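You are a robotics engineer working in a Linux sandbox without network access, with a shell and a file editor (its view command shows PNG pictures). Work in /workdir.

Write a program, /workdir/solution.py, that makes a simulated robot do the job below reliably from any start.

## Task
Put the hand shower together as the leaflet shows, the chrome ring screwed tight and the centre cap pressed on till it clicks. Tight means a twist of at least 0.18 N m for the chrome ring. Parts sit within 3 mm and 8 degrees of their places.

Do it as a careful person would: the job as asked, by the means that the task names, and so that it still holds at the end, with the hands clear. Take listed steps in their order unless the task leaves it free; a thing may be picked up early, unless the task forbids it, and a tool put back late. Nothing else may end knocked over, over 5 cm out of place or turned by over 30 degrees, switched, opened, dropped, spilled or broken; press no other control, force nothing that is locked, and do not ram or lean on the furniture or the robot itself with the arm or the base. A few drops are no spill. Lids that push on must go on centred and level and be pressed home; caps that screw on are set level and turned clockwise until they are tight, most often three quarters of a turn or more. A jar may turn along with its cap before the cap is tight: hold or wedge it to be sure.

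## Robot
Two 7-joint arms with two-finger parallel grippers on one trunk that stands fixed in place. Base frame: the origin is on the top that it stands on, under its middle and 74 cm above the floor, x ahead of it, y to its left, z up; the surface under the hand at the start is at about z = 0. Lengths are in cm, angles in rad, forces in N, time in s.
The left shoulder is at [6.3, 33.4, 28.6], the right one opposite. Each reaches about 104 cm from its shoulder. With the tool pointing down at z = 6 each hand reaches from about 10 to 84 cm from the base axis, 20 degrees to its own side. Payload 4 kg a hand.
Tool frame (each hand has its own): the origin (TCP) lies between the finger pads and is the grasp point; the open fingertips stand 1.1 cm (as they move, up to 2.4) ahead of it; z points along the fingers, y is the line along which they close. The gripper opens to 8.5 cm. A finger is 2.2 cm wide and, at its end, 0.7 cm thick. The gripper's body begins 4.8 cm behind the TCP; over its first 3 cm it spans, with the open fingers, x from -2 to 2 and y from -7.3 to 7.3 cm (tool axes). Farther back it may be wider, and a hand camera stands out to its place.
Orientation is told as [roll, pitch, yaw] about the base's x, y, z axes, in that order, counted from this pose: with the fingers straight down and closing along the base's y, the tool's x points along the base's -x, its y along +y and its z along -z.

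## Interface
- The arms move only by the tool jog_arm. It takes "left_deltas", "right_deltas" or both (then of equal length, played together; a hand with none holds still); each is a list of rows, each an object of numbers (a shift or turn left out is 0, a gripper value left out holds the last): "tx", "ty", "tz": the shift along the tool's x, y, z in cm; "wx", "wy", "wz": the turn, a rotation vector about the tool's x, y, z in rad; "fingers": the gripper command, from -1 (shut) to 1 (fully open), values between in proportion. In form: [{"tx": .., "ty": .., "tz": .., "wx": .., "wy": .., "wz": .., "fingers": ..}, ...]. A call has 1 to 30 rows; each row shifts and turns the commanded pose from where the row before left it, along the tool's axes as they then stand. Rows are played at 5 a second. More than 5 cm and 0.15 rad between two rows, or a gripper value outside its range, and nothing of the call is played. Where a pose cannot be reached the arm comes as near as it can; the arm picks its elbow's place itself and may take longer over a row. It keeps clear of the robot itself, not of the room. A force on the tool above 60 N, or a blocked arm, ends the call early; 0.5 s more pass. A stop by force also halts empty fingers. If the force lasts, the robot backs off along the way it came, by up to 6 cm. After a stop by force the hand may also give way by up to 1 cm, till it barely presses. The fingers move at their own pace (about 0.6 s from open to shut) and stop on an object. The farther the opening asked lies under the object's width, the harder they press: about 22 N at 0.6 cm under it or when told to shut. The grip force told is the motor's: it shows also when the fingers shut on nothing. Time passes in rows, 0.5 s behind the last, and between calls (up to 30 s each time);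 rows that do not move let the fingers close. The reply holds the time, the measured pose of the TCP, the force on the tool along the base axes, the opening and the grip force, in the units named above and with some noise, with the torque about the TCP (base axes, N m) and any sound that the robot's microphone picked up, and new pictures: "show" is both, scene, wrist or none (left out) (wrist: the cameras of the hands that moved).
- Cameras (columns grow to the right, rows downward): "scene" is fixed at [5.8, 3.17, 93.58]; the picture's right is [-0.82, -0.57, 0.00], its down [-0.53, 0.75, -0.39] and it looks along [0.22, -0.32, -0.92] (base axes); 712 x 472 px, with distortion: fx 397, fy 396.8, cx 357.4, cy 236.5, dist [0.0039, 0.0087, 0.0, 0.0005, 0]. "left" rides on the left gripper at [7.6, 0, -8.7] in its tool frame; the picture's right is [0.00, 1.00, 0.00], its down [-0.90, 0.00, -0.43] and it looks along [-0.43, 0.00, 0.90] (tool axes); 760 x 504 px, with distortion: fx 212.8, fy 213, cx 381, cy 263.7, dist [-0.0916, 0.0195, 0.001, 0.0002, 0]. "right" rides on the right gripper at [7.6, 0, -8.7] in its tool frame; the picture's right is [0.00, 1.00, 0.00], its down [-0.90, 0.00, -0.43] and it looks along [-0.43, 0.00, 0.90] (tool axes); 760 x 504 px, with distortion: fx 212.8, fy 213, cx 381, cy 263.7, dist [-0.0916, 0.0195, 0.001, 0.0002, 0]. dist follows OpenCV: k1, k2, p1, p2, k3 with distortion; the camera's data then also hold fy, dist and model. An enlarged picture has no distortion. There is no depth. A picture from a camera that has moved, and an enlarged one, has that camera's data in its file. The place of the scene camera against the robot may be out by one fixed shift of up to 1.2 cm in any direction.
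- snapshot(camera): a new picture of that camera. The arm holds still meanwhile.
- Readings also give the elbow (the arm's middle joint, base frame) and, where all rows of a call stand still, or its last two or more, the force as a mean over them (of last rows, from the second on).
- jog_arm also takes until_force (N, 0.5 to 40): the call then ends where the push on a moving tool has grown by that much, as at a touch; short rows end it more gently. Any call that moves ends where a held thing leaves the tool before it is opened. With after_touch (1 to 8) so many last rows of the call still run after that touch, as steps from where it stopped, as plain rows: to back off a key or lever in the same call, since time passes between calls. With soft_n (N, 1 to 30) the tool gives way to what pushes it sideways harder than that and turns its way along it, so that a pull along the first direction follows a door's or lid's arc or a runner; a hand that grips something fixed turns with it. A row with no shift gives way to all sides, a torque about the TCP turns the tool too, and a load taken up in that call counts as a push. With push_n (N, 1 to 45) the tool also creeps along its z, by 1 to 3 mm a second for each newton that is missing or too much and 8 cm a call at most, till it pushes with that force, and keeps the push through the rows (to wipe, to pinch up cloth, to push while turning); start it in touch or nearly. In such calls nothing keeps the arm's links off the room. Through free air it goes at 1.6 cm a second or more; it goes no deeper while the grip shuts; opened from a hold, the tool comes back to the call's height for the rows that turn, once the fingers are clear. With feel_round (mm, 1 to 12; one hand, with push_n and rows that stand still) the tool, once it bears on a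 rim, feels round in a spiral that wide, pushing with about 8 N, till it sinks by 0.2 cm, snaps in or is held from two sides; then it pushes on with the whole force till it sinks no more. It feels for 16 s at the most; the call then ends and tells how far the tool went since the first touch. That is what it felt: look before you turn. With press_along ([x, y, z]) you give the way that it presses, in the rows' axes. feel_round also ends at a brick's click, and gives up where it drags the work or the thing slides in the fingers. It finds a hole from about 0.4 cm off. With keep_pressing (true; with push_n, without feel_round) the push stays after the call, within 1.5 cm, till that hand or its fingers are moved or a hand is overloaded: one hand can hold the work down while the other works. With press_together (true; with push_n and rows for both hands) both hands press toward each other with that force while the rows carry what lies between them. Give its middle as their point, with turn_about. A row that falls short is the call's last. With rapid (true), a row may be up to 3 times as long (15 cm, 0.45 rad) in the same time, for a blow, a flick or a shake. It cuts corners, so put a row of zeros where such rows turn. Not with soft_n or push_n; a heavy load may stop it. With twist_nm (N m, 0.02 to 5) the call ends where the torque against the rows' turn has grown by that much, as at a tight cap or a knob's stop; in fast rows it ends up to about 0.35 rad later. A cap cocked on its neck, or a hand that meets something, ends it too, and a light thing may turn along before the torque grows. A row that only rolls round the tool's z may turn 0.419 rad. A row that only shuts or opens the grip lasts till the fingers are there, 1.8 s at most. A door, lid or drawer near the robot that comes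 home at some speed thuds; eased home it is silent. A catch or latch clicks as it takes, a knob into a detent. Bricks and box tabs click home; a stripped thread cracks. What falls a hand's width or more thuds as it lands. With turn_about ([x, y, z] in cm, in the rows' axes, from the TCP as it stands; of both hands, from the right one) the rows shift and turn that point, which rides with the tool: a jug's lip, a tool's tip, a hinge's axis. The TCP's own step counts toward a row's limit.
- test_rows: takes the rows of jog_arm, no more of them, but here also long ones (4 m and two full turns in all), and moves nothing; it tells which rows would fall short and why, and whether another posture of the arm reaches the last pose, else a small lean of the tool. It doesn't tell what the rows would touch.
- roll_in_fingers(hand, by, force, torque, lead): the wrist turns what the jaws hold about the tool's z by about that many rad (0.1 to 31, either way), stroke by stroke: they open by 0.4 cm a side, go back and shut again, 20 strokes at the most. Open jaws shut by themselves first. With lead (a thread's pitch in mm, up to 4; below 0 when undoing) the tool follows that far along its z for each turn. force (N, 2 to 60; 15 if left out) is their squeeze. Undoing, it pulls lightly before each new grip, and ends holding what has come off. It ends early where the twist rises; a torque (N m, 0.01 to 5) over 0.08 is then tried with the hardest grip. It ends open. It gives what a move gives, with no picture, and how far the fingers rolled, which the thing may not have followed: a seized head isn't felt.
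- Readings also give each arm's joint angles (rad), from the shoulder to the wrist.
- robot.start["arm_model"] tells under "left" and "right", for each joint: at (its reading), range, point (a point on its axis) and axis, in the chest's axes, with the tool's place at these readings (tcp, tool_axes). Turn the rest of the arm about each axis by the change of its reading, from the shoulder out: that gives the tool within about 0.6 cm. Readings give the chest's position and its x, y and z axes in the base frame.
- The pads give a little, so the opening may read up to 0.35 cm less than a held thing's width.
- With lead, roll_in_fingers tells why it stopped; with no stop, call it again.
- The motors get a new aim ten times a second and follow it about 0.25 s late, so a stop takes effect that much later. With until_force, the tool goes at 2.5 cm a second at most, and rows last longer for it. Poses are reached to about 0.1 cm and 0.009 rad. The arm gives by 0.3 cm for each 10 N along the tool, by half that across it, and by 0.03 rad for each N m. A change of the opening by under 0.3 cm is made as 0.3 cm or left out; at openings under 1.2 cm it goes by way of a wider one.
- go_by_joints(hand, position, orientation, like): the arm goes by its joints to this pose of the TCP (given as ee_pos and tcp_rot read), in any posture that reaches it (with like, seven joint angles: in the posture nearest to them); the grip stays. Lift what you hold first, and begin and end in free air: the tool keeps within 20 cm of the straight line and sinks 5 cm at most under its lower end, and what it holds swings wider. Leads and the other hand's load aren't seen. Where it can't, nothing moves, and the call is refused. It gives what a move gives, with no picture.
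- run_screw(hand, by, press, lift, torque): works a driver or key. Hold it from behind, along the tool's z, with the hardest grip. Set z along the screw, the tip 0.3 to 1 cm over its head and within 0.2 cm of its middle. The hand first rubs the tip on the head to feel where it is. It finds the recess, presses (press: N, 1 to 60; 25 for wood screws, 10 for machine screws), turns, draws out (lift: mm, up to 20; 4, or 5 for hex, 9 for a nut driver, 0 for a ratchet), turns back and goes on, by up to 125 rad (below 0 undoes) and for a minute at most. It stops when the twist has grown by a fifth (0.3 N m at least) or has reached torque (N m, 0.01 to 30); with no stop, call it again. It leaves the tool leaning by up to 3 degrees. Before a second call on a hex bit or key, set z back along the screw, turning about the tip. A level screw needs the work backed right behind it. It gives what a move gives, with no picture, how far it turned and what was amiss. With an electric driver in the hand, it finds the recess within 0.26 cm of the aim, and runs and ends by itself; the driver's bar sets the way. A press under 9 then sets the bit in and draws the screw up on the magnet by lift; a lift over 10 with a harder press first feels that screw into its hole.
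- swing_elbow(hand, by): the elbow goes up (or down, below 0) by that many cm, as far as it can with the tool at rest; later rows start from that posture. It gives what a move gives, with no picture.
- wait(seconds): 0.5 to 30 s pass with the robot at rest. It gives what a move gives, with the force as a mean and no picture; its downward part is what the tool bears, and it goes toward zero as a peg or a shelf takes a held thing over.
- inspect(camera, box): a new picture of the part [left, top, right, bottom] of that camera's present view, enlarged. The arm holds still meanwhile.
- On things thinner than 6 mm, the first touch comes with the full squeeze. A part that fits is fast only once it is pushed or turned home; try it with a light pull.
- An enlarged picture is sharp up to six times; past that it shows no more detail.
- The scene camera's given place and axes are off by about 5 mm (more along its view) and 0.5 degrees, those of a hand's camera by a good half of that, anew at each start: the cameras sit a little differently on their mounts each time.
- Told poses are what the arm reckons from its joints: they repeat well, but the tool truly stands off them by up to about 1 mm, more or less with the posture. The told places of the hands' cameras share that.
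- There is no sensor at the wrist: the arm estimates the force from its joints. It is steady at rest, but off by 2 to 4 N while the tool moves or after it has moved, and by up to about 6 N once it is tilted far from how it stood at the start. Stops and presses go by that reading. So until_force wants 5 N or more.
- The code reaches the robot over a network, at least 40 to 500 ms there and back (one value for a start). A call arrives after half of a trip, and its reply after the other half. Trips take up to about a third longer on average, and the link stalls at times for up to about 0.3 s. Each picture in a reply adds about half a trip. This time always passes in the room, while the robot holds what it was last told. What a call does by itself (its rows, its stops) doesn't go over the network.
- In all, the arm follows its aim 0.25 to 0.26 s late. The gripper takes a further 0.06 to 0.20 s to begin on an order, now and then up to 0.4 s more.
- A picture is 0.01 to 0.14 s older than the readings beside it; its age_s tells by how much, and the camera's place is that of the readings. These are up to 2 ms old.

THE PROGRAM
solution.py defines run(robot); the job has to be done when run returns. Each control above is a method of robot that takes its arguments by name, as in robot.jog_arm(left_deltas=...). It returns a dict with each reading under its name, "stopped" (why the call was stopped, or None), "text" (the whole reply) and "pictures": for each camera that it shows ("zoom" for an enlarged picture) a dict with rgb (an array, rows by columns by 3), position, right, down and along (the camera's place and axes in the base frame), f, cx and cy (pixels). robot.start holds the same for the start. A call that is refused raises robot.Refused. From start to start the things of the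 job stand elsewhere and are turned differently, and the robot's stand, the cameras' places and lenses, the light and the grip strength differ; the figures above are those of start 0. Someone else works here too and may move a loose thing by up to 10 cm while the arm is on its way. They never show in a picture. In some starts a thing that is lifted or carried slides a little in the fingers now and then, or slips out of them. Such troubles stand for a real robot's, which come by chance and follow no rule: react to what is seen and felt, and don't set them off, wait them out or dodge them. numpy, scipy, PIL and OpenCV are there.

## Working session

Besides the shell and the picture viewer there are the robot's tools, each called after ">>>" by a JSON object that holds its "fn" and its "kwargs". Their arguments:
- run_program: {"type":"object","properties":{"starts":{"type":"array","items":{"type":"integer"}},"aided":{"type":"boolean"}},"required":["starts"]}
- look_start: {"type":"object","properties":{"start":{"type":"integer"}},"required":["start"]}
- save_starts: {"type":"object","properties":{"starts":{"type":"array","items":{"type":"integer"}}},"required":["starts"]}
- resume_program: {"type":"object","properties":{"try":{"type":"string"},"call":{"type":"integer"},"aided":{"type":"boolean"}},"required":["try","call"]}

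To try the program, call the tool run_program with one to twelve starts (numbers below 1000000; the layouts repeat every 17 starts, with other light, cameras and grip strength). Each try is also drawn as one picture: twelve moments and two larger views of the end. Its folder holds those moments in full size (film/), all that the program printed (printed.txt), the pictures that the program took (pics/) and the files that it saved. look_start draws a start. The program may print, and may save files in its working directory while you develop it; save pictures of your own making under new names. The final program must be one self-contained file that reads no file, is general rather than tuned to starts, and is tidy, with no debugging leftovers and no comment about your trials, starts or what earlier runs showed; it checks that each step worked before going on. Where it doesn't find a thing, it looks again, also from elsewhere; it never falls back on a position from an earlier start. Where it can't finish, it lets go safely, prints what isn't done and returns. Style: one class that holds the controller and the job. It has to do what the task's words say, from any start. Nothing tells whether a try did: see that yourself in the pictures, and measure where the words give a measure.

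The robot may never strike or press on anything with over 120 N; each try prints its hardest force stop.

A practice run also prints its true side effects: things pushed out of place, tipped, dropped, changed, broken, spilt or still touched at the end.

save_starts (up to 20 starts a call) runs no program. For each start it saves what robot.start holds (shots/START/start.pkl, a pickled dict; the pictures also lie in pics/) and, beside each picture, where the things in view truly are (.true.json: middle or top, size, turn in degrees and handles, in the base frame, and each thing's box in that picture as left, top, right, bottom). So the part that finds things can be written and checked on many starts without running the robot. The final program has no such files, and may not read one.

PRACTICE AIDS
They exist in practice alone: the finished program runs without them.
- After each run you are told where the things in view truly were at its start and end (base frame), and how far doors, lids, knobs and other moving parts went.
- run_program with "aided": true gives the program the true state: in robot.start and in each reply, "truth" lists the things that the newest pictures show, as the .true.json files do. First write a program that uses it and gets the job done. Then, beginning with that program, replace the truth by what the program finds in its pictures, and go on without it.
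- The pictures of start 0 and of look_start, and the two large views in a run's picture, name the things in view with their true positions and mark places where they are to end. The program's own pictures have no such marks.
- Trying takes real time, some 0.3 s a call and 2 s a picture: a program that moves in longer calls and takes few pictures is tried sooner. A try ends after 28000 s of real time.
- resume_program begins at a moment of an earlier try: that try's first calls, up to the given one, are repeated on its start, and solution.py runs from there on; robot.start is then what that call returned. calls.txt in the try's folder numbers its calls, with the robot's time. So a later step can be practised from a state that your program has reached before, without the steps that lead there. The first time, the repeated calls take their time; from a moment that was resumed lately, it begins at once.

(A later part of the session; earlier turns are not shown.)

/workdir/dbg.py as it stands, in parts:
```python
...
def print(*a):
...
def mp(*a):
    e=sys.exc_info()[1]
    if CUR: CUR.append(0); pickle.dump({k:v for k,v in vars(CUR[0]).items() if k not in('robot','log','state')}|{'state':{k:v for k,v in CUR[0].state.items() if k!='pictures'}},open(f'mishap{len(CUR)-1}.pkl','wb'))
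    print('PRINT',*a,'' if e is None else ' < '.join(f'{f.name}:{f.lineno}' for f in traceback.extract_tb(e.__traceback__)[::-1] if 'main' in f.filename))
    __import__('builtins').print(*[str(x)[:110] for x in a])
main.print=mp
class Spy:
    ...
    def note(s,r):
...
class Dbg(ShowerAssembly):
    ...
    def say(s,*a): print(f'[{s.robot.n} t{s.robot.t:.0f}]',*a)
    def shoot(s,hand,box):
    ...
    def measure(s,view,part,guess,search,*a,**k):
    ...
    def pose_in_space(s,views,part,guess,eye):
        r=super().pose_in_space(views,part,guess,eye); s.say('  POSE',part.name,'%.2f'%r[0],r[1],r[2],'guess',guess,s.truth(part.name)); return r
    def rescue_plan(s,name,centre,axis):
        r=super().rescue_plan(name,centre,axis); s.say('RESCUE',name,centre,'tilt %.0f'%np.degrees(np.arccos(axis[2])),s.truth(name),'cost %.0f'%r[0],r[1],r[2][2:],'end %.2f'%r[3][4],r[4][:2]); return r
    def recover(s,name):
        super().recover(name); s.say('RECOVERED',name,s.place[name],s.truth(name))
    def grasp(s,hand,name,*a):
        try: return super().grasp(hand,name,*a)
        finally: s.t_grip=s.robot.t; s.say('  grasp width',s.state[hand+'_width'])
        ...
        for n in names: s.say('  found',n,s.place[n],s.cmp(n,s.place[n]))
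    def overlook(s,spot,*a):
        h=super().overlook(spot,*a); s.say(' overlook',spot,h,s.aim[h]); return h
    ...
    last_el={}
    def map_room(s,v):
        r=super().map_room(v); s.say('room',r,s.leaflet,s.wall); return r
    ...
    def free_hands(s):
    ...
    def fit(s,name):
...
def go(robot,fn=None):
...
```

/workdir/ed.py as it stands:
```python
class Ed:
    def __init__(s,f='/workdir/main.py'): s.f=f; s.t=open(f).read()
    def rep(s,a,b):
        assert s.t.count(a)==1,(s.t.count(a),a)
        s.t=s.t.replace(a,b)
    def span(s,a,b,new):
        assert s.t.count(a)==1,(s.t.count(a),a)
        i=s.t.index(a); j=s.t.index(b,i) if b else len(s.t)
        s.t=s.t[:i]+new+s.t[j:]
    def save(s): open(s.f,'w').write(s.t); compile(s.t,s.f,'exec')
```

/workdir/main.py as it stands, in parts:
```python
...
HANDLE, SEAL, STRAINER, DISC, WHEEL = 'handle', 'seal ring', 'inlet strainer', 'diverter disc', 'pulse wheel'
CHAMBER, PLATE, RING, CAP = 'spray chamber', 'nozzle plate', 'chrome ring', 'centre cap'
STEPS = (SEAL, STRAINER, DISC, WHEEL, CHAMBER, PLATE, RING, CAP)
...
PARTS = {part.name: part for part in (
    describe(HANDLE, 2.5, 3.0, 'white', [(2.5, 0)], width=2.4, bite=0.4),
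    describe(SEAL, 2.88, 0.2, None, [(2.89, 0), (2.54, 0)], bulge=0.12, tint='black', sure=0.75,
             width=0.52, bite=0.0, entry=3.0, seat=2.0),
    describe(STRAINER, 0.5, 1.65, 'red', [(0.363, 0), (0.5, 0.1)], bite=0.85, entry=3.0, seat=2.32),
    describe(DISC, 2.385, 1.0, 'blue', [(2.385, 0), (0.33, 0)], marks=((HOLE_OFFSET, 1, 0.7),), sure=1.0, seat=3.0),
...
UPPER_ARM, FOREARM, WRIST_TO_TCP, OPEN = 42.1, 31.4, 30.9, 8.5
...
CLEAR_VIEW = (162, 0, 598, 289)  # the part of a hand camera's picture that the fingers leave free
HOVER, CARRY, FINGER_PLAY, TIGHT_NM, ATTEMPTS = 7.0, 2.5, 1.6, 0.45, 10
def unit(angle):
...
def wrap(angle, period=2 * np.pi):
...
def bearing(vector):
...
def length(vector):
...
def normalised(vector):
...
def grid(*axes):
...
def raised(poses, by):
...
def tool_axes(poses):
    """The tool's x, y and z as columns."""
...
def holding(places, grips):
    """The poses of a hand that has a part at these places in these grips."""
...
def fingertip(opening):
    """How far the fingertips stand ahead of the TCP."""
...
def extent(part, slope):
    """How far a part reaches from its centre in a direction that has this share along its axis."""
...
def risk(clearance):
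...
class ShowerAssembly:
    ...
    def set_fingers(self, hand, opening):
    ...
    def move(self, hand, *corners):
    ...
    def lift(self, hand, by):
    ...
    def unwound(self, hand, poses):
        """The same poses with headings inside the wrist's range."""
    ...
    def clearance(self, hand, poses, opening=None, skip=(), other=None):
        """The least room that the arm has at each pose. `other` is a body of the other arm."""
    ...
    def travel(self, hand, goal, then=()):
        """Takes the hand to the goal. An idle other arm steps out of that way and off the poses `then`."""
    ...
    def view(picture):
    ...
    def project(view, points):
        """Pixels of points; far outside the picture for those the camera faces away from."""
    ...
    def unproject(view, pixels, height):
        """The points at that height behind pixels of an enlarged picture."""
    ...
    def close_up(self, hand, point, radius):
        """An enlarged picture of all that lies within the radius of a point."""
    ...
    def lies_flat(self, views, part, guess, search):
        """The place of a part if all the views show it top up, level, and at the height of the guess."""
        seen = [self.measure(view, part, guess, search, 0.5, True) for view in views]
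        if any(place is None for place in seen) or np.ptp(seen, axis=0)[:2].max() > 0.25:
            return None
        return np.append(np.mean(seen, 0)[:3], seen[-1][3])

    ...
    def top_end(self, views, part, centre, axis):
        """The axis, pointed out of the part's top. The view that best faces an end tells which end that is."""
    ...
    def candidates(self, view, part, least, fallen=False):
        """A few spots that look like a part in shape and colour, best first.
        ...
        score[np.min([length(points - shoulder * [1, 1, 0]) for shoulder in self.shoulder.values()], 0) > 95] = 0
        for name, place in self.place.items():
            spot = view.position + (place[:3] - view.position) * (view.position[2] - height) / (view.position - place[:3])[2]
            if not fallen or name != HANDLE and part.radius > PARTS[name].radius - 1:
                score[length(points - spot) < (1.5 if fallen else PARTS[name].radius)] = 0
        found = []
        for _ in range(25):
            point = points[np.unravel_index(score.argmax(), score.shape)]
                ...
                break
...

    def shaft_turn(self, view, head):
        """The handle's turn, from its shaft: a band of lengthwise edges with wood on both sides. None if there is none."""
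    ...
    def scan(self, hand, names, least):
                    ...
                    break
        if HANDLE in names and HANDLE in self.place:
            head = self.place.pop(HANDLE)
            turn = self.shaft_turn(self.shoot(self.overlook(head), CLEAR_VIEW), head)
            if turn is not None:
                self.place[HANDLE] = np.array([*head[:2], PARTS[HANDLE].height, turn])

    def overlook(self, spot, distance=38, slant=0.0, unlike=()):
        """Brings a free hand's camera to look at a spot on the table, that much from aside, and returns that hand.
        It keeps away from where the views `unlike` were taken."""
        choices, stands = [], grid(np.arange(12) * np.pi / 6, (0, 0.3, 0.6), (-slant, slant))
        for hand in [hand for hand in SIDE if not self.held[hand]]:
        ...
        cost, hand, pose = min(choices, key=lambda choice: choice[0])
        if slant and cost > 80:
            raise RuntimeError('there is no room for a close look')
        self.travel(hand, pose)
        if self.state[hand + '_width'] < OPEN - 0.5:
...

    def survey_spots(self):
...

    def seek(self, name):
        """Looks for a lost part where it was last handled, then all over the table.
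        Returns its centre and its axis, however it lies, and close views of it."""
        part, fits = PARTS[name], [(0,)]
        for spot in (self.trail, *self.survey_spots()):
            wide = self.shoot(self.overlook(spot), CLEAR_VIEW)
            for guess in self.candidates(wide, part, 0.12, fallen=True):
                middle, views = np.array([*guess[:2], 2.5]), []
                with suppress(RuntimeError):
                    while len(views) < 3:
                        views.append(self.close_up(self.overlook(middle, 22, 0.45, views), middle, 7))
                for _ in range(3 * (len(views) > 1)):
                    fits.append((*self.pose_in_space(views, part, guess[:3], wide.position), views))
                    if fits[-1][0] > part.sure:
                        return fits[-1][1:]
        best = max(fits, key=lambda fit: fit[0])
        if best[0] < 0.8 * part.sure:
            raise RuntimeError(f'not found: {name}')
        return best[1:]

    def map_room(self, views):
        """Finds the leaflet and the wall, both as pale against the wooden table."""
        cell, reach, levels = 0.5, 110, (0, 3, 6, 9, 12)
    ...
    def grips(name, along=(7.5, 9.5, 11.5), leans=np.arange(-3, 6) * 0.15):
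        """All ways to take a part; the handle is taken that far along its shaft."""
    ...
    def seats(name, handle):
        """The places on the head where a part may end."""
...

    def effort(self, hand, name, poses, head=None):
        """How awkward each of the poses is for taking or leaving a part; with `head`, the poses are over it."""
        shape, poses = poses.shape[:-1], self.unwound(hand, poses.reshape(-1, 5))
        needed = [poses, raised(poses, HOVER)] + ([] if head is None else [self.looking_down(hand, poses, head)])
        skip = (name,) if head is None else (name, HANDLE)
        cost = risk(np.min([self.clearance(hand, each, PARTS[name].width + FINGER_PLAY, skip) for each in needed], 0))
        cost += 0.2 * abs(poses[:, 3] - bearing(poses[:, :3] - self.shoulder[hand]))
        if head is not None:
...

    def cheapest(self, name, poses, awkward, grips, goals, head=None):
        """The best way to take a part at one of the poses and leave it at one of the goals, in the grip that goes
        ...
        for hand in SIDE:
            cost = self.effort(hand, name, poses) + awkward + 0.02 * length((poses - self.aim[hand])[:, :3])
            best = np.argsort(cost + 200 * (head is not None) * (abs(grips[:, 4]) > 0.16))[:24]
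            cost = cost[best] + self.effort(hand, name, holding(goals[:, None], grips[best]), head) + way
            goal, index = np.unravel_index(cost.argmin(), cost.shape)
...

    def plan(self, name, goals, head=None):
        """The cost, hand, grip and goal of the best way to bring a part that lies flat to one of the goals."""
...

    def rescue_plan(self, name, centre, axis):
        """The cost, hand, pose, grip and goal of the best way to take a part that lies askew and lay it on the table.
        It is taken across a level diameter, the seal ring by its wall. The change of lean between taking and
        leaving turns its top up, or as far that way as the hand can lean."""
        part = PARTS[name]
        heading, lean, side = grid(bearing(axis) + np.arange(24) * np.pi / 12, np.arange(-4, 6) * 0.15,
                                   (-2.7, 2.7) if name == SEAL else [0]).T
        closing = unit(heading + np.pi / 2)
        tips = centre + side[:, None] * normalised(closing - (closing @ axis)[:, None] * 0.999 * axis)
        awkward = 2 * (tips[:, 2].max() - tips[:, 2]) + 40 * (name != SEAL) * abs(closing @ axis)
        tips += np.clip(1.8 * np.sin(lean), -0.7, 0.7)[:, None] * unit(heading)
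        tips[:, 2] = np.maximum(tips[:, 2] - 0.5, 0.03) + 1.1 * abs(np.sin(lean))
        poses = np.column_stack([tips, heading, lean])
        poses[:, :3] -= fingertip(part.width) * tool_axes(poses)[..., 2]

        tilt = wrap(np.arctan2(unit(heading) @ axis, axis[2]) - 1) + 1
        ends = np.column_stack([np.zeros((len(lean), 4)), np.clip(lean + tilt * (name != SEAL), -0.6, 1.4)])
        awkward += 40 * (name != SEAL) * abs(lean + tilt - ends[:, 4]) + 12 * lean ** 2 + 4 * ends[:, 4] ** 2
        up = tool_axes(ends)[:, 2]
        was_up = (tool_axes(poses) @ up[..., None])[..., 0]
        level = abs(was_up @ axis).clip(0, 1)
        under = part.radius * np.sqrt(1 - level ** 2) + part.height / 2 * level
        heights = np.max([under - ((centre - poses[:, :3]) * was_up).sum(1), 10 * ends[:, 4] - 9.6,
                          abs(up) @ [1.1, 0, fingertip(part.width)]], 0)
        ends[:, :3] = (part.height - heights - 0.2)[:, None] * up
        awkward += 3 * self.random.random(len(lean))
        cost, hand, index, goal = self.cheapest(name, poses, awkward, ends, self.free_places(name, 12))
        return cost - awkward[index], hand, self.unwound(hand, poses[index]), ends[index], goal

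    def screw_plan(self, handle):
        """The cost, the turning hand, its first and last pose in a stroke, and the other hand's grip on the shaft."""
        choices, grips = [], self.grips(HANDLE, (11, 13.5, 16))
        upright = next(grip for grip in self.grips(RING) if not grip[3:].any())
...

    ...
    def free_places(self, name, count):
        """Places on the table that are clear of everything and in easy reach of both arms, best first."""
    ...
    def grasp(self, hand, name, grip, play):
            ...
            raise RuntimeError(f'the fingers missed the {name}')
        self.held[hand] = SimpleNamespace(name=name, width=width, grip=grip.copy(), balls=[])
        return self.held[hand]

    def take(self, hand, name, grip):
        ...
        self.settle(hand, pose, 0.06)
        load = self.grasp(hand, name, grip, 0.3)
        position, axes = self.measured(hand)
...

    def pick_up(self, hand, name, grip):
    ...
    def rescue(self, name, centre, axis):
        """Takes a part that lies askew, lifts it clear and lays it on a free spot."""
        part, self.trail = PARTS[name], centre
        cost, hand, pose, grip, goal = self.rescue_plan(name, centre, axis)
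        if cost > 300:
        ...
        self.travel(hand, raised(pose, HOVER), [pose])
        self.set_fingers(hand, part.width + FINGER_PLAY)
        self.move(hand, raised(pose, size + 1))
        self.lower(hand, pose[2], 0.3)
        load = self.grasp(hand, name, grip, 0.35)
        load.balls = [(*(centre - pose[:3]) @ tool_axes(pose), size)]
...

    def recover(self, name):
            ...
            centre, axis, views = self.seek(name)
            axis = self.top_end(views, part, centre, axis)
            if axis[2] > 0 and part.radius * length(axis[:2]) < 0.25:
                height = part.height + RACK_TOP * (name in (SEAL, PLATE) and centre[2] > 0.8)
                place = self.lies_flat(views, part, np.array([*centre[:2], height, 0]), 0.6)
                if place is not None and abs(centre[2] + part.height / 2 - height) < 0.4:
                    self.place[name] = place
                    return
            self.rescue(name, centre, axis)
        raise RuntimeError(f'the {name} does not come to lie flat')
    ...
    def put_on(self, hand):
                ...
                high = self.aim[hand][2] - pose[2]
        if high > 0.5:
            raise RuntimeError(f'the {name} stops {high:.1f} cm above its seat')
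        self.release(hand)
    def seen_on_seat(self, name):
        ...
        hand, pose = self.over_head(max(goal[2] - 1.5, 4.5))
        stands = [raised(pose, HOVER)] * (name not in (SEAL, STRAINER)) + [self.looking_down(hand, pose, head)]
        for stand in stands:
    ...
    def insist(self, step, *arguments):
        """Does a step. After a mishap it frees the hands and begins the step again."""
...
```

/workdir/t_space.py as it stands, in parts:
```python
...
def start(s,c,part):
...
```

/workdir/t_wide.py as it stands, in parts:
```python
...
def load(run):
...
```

```bash
cd /workdir && cat > e2.py <<'EOF'
from ed import Ed
e=Ed()
e.span("        for name, place in self.place.items():\n            spot = view.position","        found = []\n        for _ in range(25)",'''        for name, place in self.place.items():
            if not (fallen and name == HANDLE):
                spot = self.unproject(view, self.project(view, place[:3]), height)
                score[length(points - spot) < (1.5 if fallen else PARTS[name].radius)] = 0
''')
e.span("        if HANDLE in names and HANDLE in self.place:","    def overlook(",'''        if HANDLE in names and HANDLE in self.place:
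            self.note_handle(self.place.pop(HANDLE))

    def note_handle(self, head):
        """Takes the spot for the handle's place if a shaft leads away from it."""
        turn = self.shaft_turn(self.shoot(self.overlook(head), CLEAR_VIEW), head)
        if turn is not None:
            self.place[HANDLE] = np.array([*head[:2], PARTS[HANDLE].height, turn])

''')
e.span("    def seek(self, name):","    def map_room(",'''    def seek(self, name):
        """Looks for a lost part where it was last handled, then all over the table.
        Returns its centre and its axis, however it lies, and close views of it."""
        part, fits, examined = PARTS[name], [], []
        for spot in (self.trail, *self.survey_spots()):
            wide = self.shoot(self.overlook(spot), CLEAR_VIEW)
            for guess in self.candidates(wide, part, 0.22, fallen=True):
                middle, views = np.array([*guess[:2], 2.5]), []
                with suppress(RuntimeError):
                    while len(views) < 3 and all(length(middle - other) > 1 for other in examined):
                        views.append(self.close_up(self.overlook(middle, 22, 0.45, views), middle, 7))
                examined.append(middle)
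                for _ in range(3 * (len(views) > 1)):
                    fits.append((*self.pose_in_space(views, part, guess[:3], wide.position), views))
                    if fits[-1][0] > part.sure:
                        return fits[-1][1:]
        level = [fit for fit in fits if fit[0] > 0.7 * part.sure and abs(fit[2][2]) > 0.97]
        if not level:
            raise RuntimeError(f'not found: {name}')
        return max(level, key=lambda fit: fit[0])[1:]

''')
e.rep('''        if slant and cost > 80:
            raise RuntimeError('there is no room for a close look')
''','''        if slant and cost > 80:
            raise RuntimeError('there is no room for a close look')
''')
e.span("    def rescue_plan(","    def screw_plan(",'''    def rescue_plan(self, name, centre, axis):
        """The cost, hand, pose, opening, grip and goal of the best way to take a part that lies askew and lay it on
        the table. It is best taken across a level diameter, a seal ring that does not stand on edge by its wall.
        The change of lean between taking and leaving turns its top up, or as far that way as the hand can lean."""
        part, by_wall = PARTS[name], name == SEAL and axis[2] > 0.35
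        heading, lean, side = grid(bearing(axis) + np.arange(24) * np.pi / 12, np.arange(-4, 6) * 0.15,
                                   (-2.7, 2.7) if by_wall else [0]).T
        closing = unit(heading + np.pi / 2)
        along = abs(closing @ axis).clip(0, 1) * (not by_wall)
        widths = np.sqrt(1 - along ** 2) * (2 * part.radius if name == SEAL and not by_wall else part.width)
        widths += along * part.height
        tips = centre + side[:, None] * normalised(closing - (closing @ axis)[:, None] * 0.999 * axis)
        awkward = 2 * (tips[:, 2].max() - tips[:, 2]) + 150 * along * np.sqrt(1 - along ** 2)
        tips += np.clip(1.8 * np.sin(lean), -0.7, 0.7)[:, None] * unit(heading)
        tips[:, 2] = np.maximum(tips[:, 2] - 0.5, 0.03) + 1.1 * abs(np.sin(lean))
        poses = np.column_stack([tips, heading, lean])
        poses[:, :3] -= fingertip(widths)[:, None] * tool_axes(poses)[..., 2]

        tilt = (wrap(np.arctan2(unit(heading) @ axis, axis[2]) - 1) + 1) * (along < 0.7) * (not by_wall)
        ends = np.column_stack([np.zeros((len(lean), 4)), np.clip(lean + tilt, -0.6, 1.4)])
        up = tool_axes(ends)[:, 2]
        was_up = (tool_axes(poses) @ up[..., None])[..., 0]
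        heights = np.max([extent(part, was_up @ axis) - ((centre - poses[:, :3]) * was_up).sum(1),
                          10 * ends[:, 4] - 9.6, 1.1 * abs(up[:, 0]) + fingertip(widths) * abs(up[:, 2])], 0)
        ends[:, :3] = (part.height - heights - 0.2)[:, None] * up
        awkward += 40 * np.arccos(np.clip(was_up @ axis, -1, 1)) * (not by_wall) + 12 * lean ** 2 + 4 * ends[:, 4] ** 2
        awkward += 3 * self.random.random(len(lean))
        goals = self.free_places(name, 12)
        cost, hand, index, goal = self.cheapest(name, poses, awkward, ends, goals, width=widths.max())
        return cost - awkward[index], hand, self.unwound(hand, poses[index]), widths[index], ends[index], goal

''')
e.rep('''    def effort(self, hand, name, poses, head=None):
        """How awkward each of the poses is for taking or leaving a part; with `head`, the poses are over it."""
''','''    def effort(self, hand, name, poses, head=None, width=None):
        """How awkward each of the poses is for taking or leaving a part; with `head`, the poses are over it."""
''')
e.rep('''        cost = risk(np.min([self.clearance(hand, each, PARTS[name].width + FINGER_PLAY, skip) for each in needed], 0))
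''','''        opening = min((width or PARTS[name].width) + FINGER_PLAY, OPEN)
        cost = risk(np.min([self.clearance(hand, each, opening, skip) for each in needed], 0))
''')
e.rep("def cheapest(self, name, poses, awkward, grips, goals, head=None):","def cheapest(self, name, poses, awkward, grips, goals, head=None, width=None):")
e.rep("cost = self.effort(hand, name, poses) + awkward + 0.02","cost = self.effort(hand, name, poses, None, width) + awkward + 0.02")
e.rep("holding(goals[:, None], grips[best]), head) + way","holding(goals[:, None], grips[best]), head, width) + way")
e.span("    def grasp(","        self.held[hand] = SimpleNamespace",'''    def grasp(self, hand, name, grip, expected, play):
        """Shuts the fingers, which have to stop at the expected width, give or take the play."""
        width = self.set_fingers(hand, expected - 0.6)
        if abs(width - expected) > play:
            raise RuntimeError(f'the fingers missed the {name}')
''')
e.rep("self.grasp(hand, name, grip, 0.3)","self.grasp(hand, name, grip, part.width, 0.3)")
e.rep("cost, hand, pose, grip, goal = self.rescue_plan(","cost, hand, pose, width, grip, goal = self.rescue_plan(")
e.rep('''        self.set_fingers(hand, part.width + FINGER_PLAY)
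        self.move(hand, raised(pose, size + 1))''','''        self.set_fingers(hand, width + FINGER_PLAY)
        self.move(hand, raised(pose, size + 1))''')
e.rep("self.grasp(hand, name, grip, 0.35)","self.grasp(hand, name, grip, width, 0.7 if name == SEAL and width > 1 else 0.35)")
e.rep('''            axis = self.top_end(views, part, centre, axis)
            if axis[2] > 0 and part.radius * length(axis[:2]) < 0.25:
''','''            axis = self.top_end(views, part, centre, axis)
            if axis[2] > 0 and part.radius * length(axis[:2]) < 0.25:
                moved = length(centre[:2] - self.seats(name, self.place[HANDLE])[0, :2]) > 0.45
                if moved and name != STRAINER and abs(centre[2] - part.height / 2 - part.seat) < 0.35:
                    self.note_handle(centre)
                    if length(centre[:2] - self.place[HANDLE][:2]) < 0.1:
                        raise RuntimeError('the handle has been moved')
''')
e.rep("        if high > 0.5:\n            raise RuntimeError(f'the {name} stops","        if high > (2.0 if name == RING else 0.5):  # a ring that has caught the thread would take the handle along\n            raise RuntimeError(f'the {name} stops")
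e.rep("stands = [raised(pose, HOVER)] * (name not in (SEAL, STRAINER))","stands = [raised(pose, HOVER)] * (name not in (SEAL, STRAINER))")
e.rep("seen = [self.measure(view, part, guess, search, 0.5, True) for view in views]","seen = [self.measure(view, part, guess, search, 0.38 if part.vanes else 0.5, True) for view in views]")
e.save()
d=Ed('/workdir/dbg.py')
d.rep("'cost %.0f'%r[0],r[1],r[2][2:],'end %.2f'%r[3][4],r[4][:2])","'cost %.0f'%r[0],r[1],r[2][2:],'w %.1f end %.2f'%(r[3],r[4][4]),r[5][:2])")
d.save()
EOF
python3 e2.py; python3 -c "import main"; grep -h "lies_flat pulse" runs/039_start4[79]/dbg.txt | cut -c1-120
```

```text
[280 t414]    lies_flat pulse wheel [0.23] None [36.09 18.04  4.9   1.11] 
[280 t414]    lies_flat pulse wheel [0.44] None [36.09 18.04  4.9   1.11] 
[296 t440]    lies_flat pulse wheel [0.8] [44.14 -7.67  0.9  -0.24] moved 0.07 err [-0.06  0.03  0.    0.  ] tilt 0
[296 t440]    lies_flat pulse wheel [0.79] [44.16 -7.67  0.9  -0.24] moved 0.04 err [-0.04  0.03  0.    0.  ] tilt 0
[296 t440]    lies_flat pulse wheel [0.78] [44.19 -7.7   0.9  -0.24] moved 0.04 err [-0.01  0.    0.    0.  ] tilt 0
[323 t481]    lies_flat pulse wheel [0.5] None [36.13 18.01  4.9   1.11] 
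[323 t481]    lies_flat pulse wheel [0.83] [36.17 18.07  4.9   1.12] moved 0.07 err [-0.03 -0.03  0.   -0.  ] tilt 0
[331 t488]    lies_flat pulse wheel [0.49] None [36.13 18.01  4.9   1.11] 
[331 t488]    lies_flat pulse wheel [0.84] [36.17 18.07  4.9   1.12] moved 0.07 err [-0.03 -0.03  0.    0.  ] tilt 0
[340 t500]    lies_flat pulse wheel [0.29] None [36.2  18.05  0.9   0.  ] 
[340 t500]    lies_flat pulse wheel [0.25] None [36.2  18.05  0.9   0.  ] 
[340 t500]    lies_flat pulse wheel [0.71] None [36.2  18.05  0.9   0.  ] 
[363 t546]    lies_flat pulse wheel [0.81] [39.97  0.08  0.9  -0.16] moved 0.04 err [-0.03 -0.02  0.    0.  ] tilt 0
[363 t546]    lies_flat pulse wheel [0.77] [39.99  0.08  0.9  -0.16] moved 0.04 err [-0.01 -0.02  0.    0.  ] tilt 0
[363 t546]    lies_flat pulse wheel [0.79] [40.    0.07  0.9  -0.16] moved 0.05 err [ 0.   -0.03  0.    0.  ] tilt 0
[392 t586]    lies_flat pulse wheel [0.5] [36.21 18.04  4.9   1.12] moved 0.11 err [ 0.01 -0.06  0.   -0.  ] tilt 0
[392 t586]    lies_flat pulse wheel [0.85] [36.21 18.06  4.9   1.12] moved 0.12 err [ 0.01 -0.04  0.   -0.  ] tilt 0
[238 t338]    lies_flat pulse wheel [0.5] [48.49 17.84  4.9   1.78] moved 0.25 err [-0.11  0.04  0.    0.  ] tilt 0
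[238 t338]    lies_flat pulse wheel [0.81] [48.49 17.82  4.9   1.78] moved 0.26 err [-0.11  0.02  0.    0.  ] tilt 0
```

>>> {"fn": "save_starts", "kwargs": {"starts": [54,57]}}

```text
shots/54: start.pkl, pics/000_scene.true.json, pics/000_right.true.json, pics/000_left.true.json
shots/57: start.pkl, pics/000_scene.true.json, pics/000_right.true.json, pics/000_left.true.json
```

```bash
cd /workdir && cat >> dbg.py <<'EOF'
def resume(robot,run,k,fn=None):
    M=pickle.load(open(f'/workdir/runs/{run}/mishap{k}.pkl','rb')); now=robot.start
    class R:
        Refused=robot.Refused; start=M.pop('start0',None) or pickle.load(open(f'/workdir/shots/{run.split("start")[1]}/start.pkl','rb'))
        def __getattr__(s,k): return getattr(robot,k)
    def rest(s):
        vars(s).update(M); s.state.update(now); s.robot.note(now); s.free_hands()
        if fn: return fn(s)
        for name in STEPS[len(s.done):]:
            s.insist(s.fit,name)
            if name==RING: s.insist(s.screw_ring)
            s.done.append(name)
    go(R(),rest)
EOF
python3 - <<'EOF'
from ed import Ed
d=Ed('/workdir/dbg.py')
d.rep("|{'state':","|{'start0':CUR[0].robot.start,'state':")
d.save()
EOF
cat > solution.py <<'EOF'
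import sys; sys.path.insert(0,'/workdir')
from dbg import *
def run(robot): resume(robot,'039_start54',1,lambda s:s.insist(s.fit,SEAL))
EOF
```

```text
(no output)
```

>>> {"fn": "resume_program", "kwargs": {"try": "039_start54", "call": 123, "aided": true}}

```text
start 54: the program ran to its end; ended at 879 s after 333 calls; force stops 0; side effects: none; picture: runs/041_start54/film.png
truly, at the start (base frame, cm): shower handle middle [18.8, -14.8, 3.4], turned 86.0 degrees; seal ring middle [21.2, 15.6, 1.3], turned -45.0 degrees; inlet strainer middle [37.0, 7.3, 0.8], turned -176.0 degrees; diverter disc middle [9.5, 20.7, 0.5], turned -116.0 degrees; pulse wheel middle [34.2, 26.4, 0.5], turned -62.0 degrees; spray chamber middle [46.4, -17.3, 0.7], turned 147.0 degrees; nozzle plate middle [26.9, 9.9, 1.4], turned -45.0 degrees; chrome ring middle [60.0, -28.6, 1.8], turned 90.0 degrees; centre cap middle [39.9, -20.0, 0.6], turned 173.0 degrees; leaflet middle [59.4, 10.5, 13.3], turned -46.0 degrees
truly, at the end (base frame, cm): shower handle middle [21.1, -3.9, 3.4], turned 149.0 degrees; seal ring middle [28.1, -8.1, 2.2], turned 76.0 degrees; inlet strainer middle [37.0, 7.3, 0.8], turned -176.0 degrees; diverter disc middle [9.5, 20.7, 0.5], turned -116.0 degrees; pulse wheel middle [34.2, 26.4, 0.5], turned -62.0 degrees; spray chamber middle [46.4, -17.3, 0.7], turned 147.0 degrees; nozzle plate middle [26.9, 9.9, 1.4], turned -45.0 degrees; chrome ring middle [60.0, -28.6, 1.8], turned 90.0 degrees; centre cap middle [39.9, -20.0, 0.6], turned 173.0 degrees; leaflet middle [59.4, 10.5, 13.3], turned -46.0 degrees
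```

```bash
cd /workdir; ls runs | tail -3; grep -v "overlook\|straighten\|parking" runs/041_start54/dbg.txt | cut -c1-200 | tail -70
```

```text
039_start54
039_start57
041_start54
[100 t404]   POSE seal ring 0.36 [ 59.92 -25.88  -0.01] [ 0.04 -0.1   0.99] guess [ 56.94 -25.3    1.3 ] true [57.6, -55.8, 2.9] tilt 90 foot -0.4
[107 t422]   POSE seal ring 0.71 [ 57.69 -55.88   2.96] [-0.78 -0.63  0.01] guess [ 60.44 -53.43   1.3 ] true [57.6, -55.8, 2.9] tilt 90 foot -0.4
[107 t422]   POSE seal ring 0.71 [ 57.67 -55.86   2.94] [ 0.78  0.63 -0.01] guess [ 60.44 -53.43   1.3 ] true [57.6, -55.8, 2.9] tilt 90 foot -0.4
[107 t422]   POSE seal ring 0.71 [ 57.68 -55.85   2.95] [ 0.78  0.63 -0.  ] guess [ 60.44 -53.43   1.3 ] true [57.6, -55.8, 2.9] tilt 90 foot -0.4
[118 t450]   POSE seal ring 0.57 [-3.27 60.01  3.56] [-0.66 -0.67 -0.34] guess [-6.05 60.99  1.3 ] true [57.6, -55.8, 2.9] tilt 90 foot -0.4
[118 t450]   POSE seal ring 0.57 [-3.33 60.05  3.62] [-0.67 -0.67 -0.33] guess [-6.05 60.99  1.3 ] true [57.6, -55.8, 2.9] tilt 90 foot -0.4
[118 t450]   POSE seal ring 0.57 [-3.23 59.99  3.51] [0.67 0.66 0.34] guess [-6.05 60.99  1.3 ] true [57.6, -55.8, 2.9] tilt 90 foot -0.4
[127 t470]   POSE seal ring 0.31 [-4.6  57.52  3.05] [-0.76 -0.62 -0.21] guess [-6.93 57.49  1.3 ] true [57.6, -55.8, 2.9] tilt 90 foot -0.4
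[127 t470]   POSE seal ring 0.31 [-4.56 59.24  2.77] [ 0.66  0.67 -0.34] guess [-6.93 57.49  1.3 ] true [57.6, -55.8, 2.9] tilt 90 foot -0.4
[127 t470]   POSE seal ring 0.30 [-4.61 57.51  3.05] [-0.76 -0.62 -0.2 ] guess [-6.93 57.49  1.3 ] true [57.6, -55.8, 2.9] tilt 90 foot -0.4
[140 t493]   POSE seal ring 0.36 [ 60.27 -28.5    1.85] [0.26 0.57 0.78] guess [ 60.25 -25.69   1.3 ] true [57.6, -55.8, 2.9] tilt 90 foot -0.4
[140 t493]   POSE seal ring 0.37 [ 60.31 -28.43   1.91] [-0.27 -0.51 -0.82] guess [ 60.25 -25.69   1.3 ] true [57.6, -55.8, 2.9] tilt 90 foot -0.4
[140 t493]   POSE seal ring 0.36 [ 60.28 -28.52   1.83] [0.21 0.6  0.77] guess [ 60.25 -25.69   1.3 ] true [57.6, -55.8, 2.9] tilt 90 foot -0.4
[151 t514]   POSE seal ring 0.49 [ 46.32 -17.22   1.36] [ 0.17 -0.23  0.96] guess [ 47.75 -18.19   1.3 ] true [57.6, -55.8, 2.9] tilt 90 foot -0.4
[151 t514]   POSE seal ring 0.49 [ 46.3  -17.2    1.45] [ 0.17 -0.24  0.96] guess [ 47.75 -18.19   1.3 ] true [57.6, -55.8, 2.9] tilt 90 foot -0.4
[151 t514]   POSE seal ring 0.49 [ 46.5 -17.4   0.6] [ 0.23 -0.22  0.95] guess [ 47.75 -18.19   1.3 ] true [57.6, -55.8, 2.9] tilt 90 foot -0.4
[161 t537]   POSE seal ring 0.84 [ 57.66 -55.84   2.92] [ 0.77  0.64 -0.01] guess [ 58.   -55.69   1.3 ] true [57.6, -55.8, 2.9] tilt 90 foot -0.4
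[161 t537] RESCUE seal ring [ 57.66 -55.84   2.92] tilt 90 true [57.6, -55.8, 2.9] tilt 90 foot -0.4 cost 2 right [ 4.62 -2.45 -0.3 ] w 5.8 end 1.26 [48. -8.]
[166 t549]    lower to 4.62 got 4.57 [-0.8, 0.5, 0.3] 
[167 t550]   grasp width 5.25
[168 t551] set_down right [48.   -8.    0.2   5.24]
[176 t569]    lower to 2.93 got 2.92 [-4.6, 5.0, 0.9] 
[193 t589]   POSE seal ring 0.42 [ 60.55 -28.14   1.95] [-0.16 -0.32 -0.93] guess [ 59.64 -25.16   1.3 ] true [58.7, -52.6, 0.2] tilt 0 foot 0.0
[193 t589]   POSE seal ring 0.42 [ 60.59 -28.11   2.12] [-0.19 -0.23 -0.96] guess [ 59.64 -25.16   1.3 ] true [58.7, -52.6, 0.2] tilt 0 foot 0.0
[193 t589]   POSE seal ring 0.42 [ 60.59 -28.14   2.1 ] [-0.19 -0.23 -0.95] guess [ 59.64 -25.16   1.3 ] true [58.7, -52.6, 0.2] tilt 0 foot 0.0
[203 t611]   POSE seal ring 0.45 [28.03 -7.99  2.15] [-0.31  0.13 -0.94] guess [29.77 -7.66  1.3 ] true [58.7, -52.6, 0.2] tilt 0 foot 0.0
[203 t611]   POSE seal ring 0.45 [28.05 -7.95  2.23] [ 0.26 -0.17  0.95] guess [29.77 -7.66  1.3 ] true [58.7, -52.6, 0.2] tilt 0 foot 0.0
[203 t611]   POSE seal ring 0.45 [28.04 -7.96  2.18] [-0.27  0.18 -0.95] guess [29.77 -7.66  1.3 ] true [58.7, -52.6, 0.2] tilt 0 foot 0.0
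[217 t638]   POSE seal ring 0.39 [ 60.27 -28.05   2.52] [-0.24 -0.26 -0.93] guess [ 61.23 -31.6    1.3 ] true [58.7, -52.6, 0.2] tilt 0 foot 0.0
[217 t638]   POSE seal ring 0.38 [ 60.23 -28.11   2.37] [-0.18 -0.36 -0.91] guess [ 61.23 -31.6    1.3 ] true [58.7, -52.6, 0.2] tilt 0 foot 0.0
[217 t638]   POSE seal ring 0.39 [ 60.28 -28.03   2.57] [0.27 0.29 0.92] guess [ 61.23 -31.6    1.3 ] true [58.7, -52.6, 0.2] tilt 0 foot 0.0
[227 t658]   POSE seal ring 0.56 [ 46.57 -17.46   1.49] [ 0.13 -0.12 -0.98] guess [ 46.73 -15.85   1.3 ] true [58.7, -52.6, 0.2] tilt 0 foot 0.0
[227 t658]   POSE seal ring 0.56 [ 46.57 -17.45   1.52] [-0.12  0.12  0.99] guess [ 46.73 -15.85   1.3 ] true [58.7, -52.6, 0.2] tilt 0 foot 0.0
[227 t658]   POSE seal ring 0.55 [ 46.53 -17.5    1.59] [-0.05  0.21  0.98] guess [ 46.73 -15.85   1.3 ] true [58.7, -52.6, 0.2] tilt 0 foot 0.0
[241 t687]   POSE seal ring 0.48 [28.26 -8.05  2.71] [ 0.28 -0.19  0.94] guess [28.42 -7.61  1.3 ] true [58.7, -52.6, 0.2] tilt 0 foot 0.0
[241 t687]   POSE seal ring 0.48 [28.25 -8.06  2.7 ] [ 0.27 -0.18  0.94] guess [28.42 -7.61  1.3 ] true [58.7, -52.6, 0.2] tilt 0 foot 0.0
[241 t687]   POSE seal ring 0.48 [28.25 -8.05  2.75] [-0.28  0.17 -0.94] guess [28.42 -7.61  1.3 ] true [58.7, -52.6, 0.2] tilt 0 foot 0.0
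[257 t718]   POSE seal ring 0.49 [31.76 56.11  2.34] [0.67 0.67 0.31] guess [31.35 55.07  1.3 ] true [58.7, -52.6, 0.2] tilt 0 foot 0.0
[257 t718]   POSE seal ring 0.48 [31.98 55.62  2.45] [-0.66 -0.67 -0.34] guess [31.35 55.07  1.3 ] true [58.7, -52.6, 0.2] tilt 0 foot 0.0
[257 t718]   POSE seal ring 0.48 [31.73 56.14  2.39] [0.68 0.67 0.3 ] guess [31.35 55.07  1.3 ] true [58.7, -52.6, 0.2] tilt 0 foot 0.0
[266 t744]   POSE seal ring 0.63 [47.83 37.02  5.49] [-0.61 -0.61 -0.51] guess [49.22 36.19  1.3 ] true [58.7, -52.6, 0.2] tilt 0 foot 0.0
[266 t744]   POSE seal ring 0.62 [51.49 35.65  2.55] [0.64 0.63 0.43] guess [49.22 36.19  1.3 ] true [58.7, -52.6, 0.2] tilt 0 foot 0.0
[266 t744]   POSE seal ring 0.62 [51.08 36.04  2.58] [-0.64 -0.64 -0.43] guess [49.22 36.19  1.3 ] true [58.7, -52.6, 0.2] tilt 0 foot 0.0
[276 t772]   POSE seal ring 0.22 [18.96 40.45  7.84] [ 0.73 -0.68  0.05] guess [20.1  42.82  1.3 ] true [58.7, -52.6, 0.2] tilt 0 foot 0.0
[276 t772]   POSE seal ring 0.24 [17.18 38.13  3.03] [ 0.72 -0.69  0.06] guess [20.1  42.82  1.3 ] true [58.7, -52.6, 0.2] tilt 0 foot 0.0
[276 t772]   POSE seal ring 0.22 [19.69 41.36  8.79] [ 0.71 -0.7   0.09] guess [20.1  42.82  1.3 ] true [58.7, -52.6, 0.2] tilt 0 foot 0.0
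[288 t804]   POSE seal ring 0.63 [ 9.56 20.58  1.12] [-0.06  0.17  0.98] guess [10.47 21.94  1.3 ] true [58.7, -52.6, 0.2] tilt 0 foot 0.0
[288 t804]   POSE seal ring 0.63 [ 9.57 20.6   1.21] [ 0.04 -0.19 -0.98] guess [10.47 21.94  1.3 ] true [58.7, -52.6, 0.2] tilt 0 foot 0.0
[288 t804]   POSE seal ring 0.63 [ 9.57 20.59  1.23] [ 0.03 -0.19 -0.98] guess [10.47 21.94  1.3 ] true [58.7, -52.6, 0.2] tilt 0 foot 0.0
[298 t827]   POSE seal ring 1.35 [ 58.75 -52.61   0.22] [-0.   -0.01 -1.  ] guess [ 58.86 -51.94   1.3 ] true [58.7, -52.6, 0.2] tilt 0 foot 0.0
[298 t827]    lies_flat seal ring [0.98] [ 58.78 -52.59   0.2    0.  ] moved 0.03 err [0.08 0.01 0.   0.  ] tilt 0
[298 t827]    lies_flat seal ring [0.97] [ 58.72 -52.58   0.2    0.  ] moved 0.05 err [0.02 0.02 0.   0.  ] tilt 0
[298 t827]    lies_flat seal ring [0.96] [ 58.75 -52.63   0.2    0.  ] moved 0.02 err [ 0.05 -0.03  0.    0.  ] tilt 0
[298 t827] RECOVERED seal ring [ 58.75 -52.6    0.2    0.  ] true [58.7, -52.6, 0.2] tilt 0 foot 0.0
[298 t827] take right seal ring [0.   2.6  2.28 6.02 0.  ]
[302 t837]    sight seal ring [0.87, 0.98, 0.98] [ 58.77 -52.6    0.2    0.  ] moved 0.03 err [ 0.07  0.   -0.    0.  ] tilt 0
[305 t840]    lower to 2.58 got 2.60 [-1.5, 1.1, -1.2] 
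[307 t842]   grasp width 0.55
[307 t842]  took [-0.01  2.6   2.29  6.02  0.  ] 0.55 [ 59.45 -50.09   2.48  -0.26   0.  ] [-1.5, 0.6, -0.8]
[312 t853]    locate_head handle [0.75, 0.99] [28.13 -7.98  3.    5.76] moved 0.13 err [ 0.06 -0.05  0.   -0.  ] tilt 0
[312 t853]    locate_head side hole [0.99] [29.31 -8.66  3.    0.  ] moved 0.01 err [ 0.07 -0.06  0.    0.  ] tilt 0
[314 t855]    measure_load seal ring [0.71] [28.2  -8.07  7.51 -6.29] moved 0.10 err [-0.   -0.07 -0.09  0.  ] tilt 0
[314 t855]  load change [-0.08  0.02  0.02  0.    0.  ]
[320 t860]    lower to 5.61 got 5.62 [-1.5, 0.5, -1.3] 
[325 t865]    lies_flat seal ring [0.71] [28.18 -8.02  2.2   5.76] moved 0.06 err [ 0.08 -0.02  0.    0.  ] tilt 0
[325 t865]   seat seal ring True  true [28.1, -8.0, 2.2] tilt 0 foot 2.0
[328 t872]    lower to 5.85 got 5.81 [-0.6, 1.5, -1.2] 
[332 t877]    lower to 4.35 got 4.42 [-0.9, 1.9, 1.9] 
[333 t879] TURNS after seal ring handle 149.0 {} z 2.2 tilt 0
[333 t879] end; pictures 91
```

```bash
cd /workdir && cat > e2.py <<'EOF'
from ed import Ed
e=Ed()
e.rep("tint='black', sure=0.75,","tint='black', sure=0.72,")
e.rep('''    def seek(self, name):
        """Looks for a lost part where it was last handled, then all over the table.''','''    def seek(self, name, near):
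        """Looks for a lost part around the spots `near`, then all over the table.''')
e.rep("for spot in (self.trail, *self.survey_spots()):\n            wide","for spot in (*near, *self.survey_spots()):\n            wide")
e.rep('''        level = [fit for fit in fits if fit[0] > 0.7 * part.sure and abs(fit[2][2]) > 0.97]
''','''        level = [fit for fit in fits if fit[0] > 0.7 * part.sure and abs(fit[2][2]) > 0.97
                 and all(length(fit[1][:2] - place[:2]) > 1.5 for place in self.place.values())]
''')
e.rep('''        part = PARTS[name]
        for _ in range(5):
            centre, axis, views = self.seek(name)
''','''        part, near = PARTS[name], [self.trail]
        for _ in range(5):
            centre, axis, views = self.seek(name, near)
''')
e.rep('''            self.rescue(name, centre, axis)
        raise''','''            self.rescue(name, centre, axis)
            near = [self.trail, centre]
        raise''')
e.save()
EOF
python3 e2.py; cat > exp_drop2.py <<'EOF'
import sys; sys.path.insert(0,'/workdir')
from dbg import *
def drop(s,name,kind,rng):
    part=PARTS[name]; H=s.place[HANDLE]
    cost,hand,grip,goal=s.plan(name,s.free_places(name,8))
    s.pick_up(hand,name,grip)
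    for k in range(200):
        lean=rng.uniform(0,.3)
        if kind=='head': xy=H[:2]+rng.uniform(.3,4)*unit(rng.uniform(0,7))[:2]; z=rng.uniform(7.5,10)
        elif kind=='shaft': xy=H[:2]-rng.uniform(5,15)*unit(H[3])[:2]+rng.normal(size=2); z=rng.uniform(4.5,7)
        elif kind=='rack': xy=s.rack[rng.integers(len(s.rack))]+rng.normal(size=2)*2; z=rng.uniform(3,6)
        else: xy=goal[:2]+rng.normal(size=2)*2; z=rng.uniform(4,8); lean=rng.uniform(.5,1.45)
        g=grip.copy(); g[4]=lean
        pose=s.unwound(hand,holding(np.array([*xy,z+part.height,rng.uniform(0,7)]),g))
        if s.clearance(hand,np.array([pose,raised(pose,4)]),part.width+1).min()>0.3: break
    else: pose=s.aim[hand]
    s.travel(hand,pose); s.held[hand]=None; s.set_fingers(hand,part.width+1.5); s.robot.wait(seconds=1); s.lift(hand,4)
    raise RuntimeError('DROPPED')
def exp(s):
    rng=np.random.default_rng(int(abs(s.state['left_ee_pos'][0]*1e4+s.state['right_ee_pos'][1]*1e6)))
    kinds=dict(zip(STEPS,rng.permutation(['head','head','head','head','shaft','rack','free','free'])))
    fit=s.fit
    def fit2(name):
        if name in kinds and name in s.place:
            s.say('DROP',name,kinds[name]); drop(s,name,kinds.pop(name),rng)
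        fit(name)
    s.fit=fit2
    s.run()
def run(robot): go(robot,exp)
EOF
python3 - <<'EOF'
from ed import Ed
d=Ed('/workdir/dbg.py')
d.rep("if k not in('robot','log','state')","if k not in('robot','log','state','fit')")
d.rep("    __import__('builtins').print(*[str(x)[:110] for x in a])","    if 'Giving' in a[0] or 'CRASH' in a[0]: __import__('builtins').print(*[str(x)[:110] for x in a])")
d.save()
EOF
cp exp_drop2.py solution.py; python3 -c "import solution"
```

```text
(no output)
```

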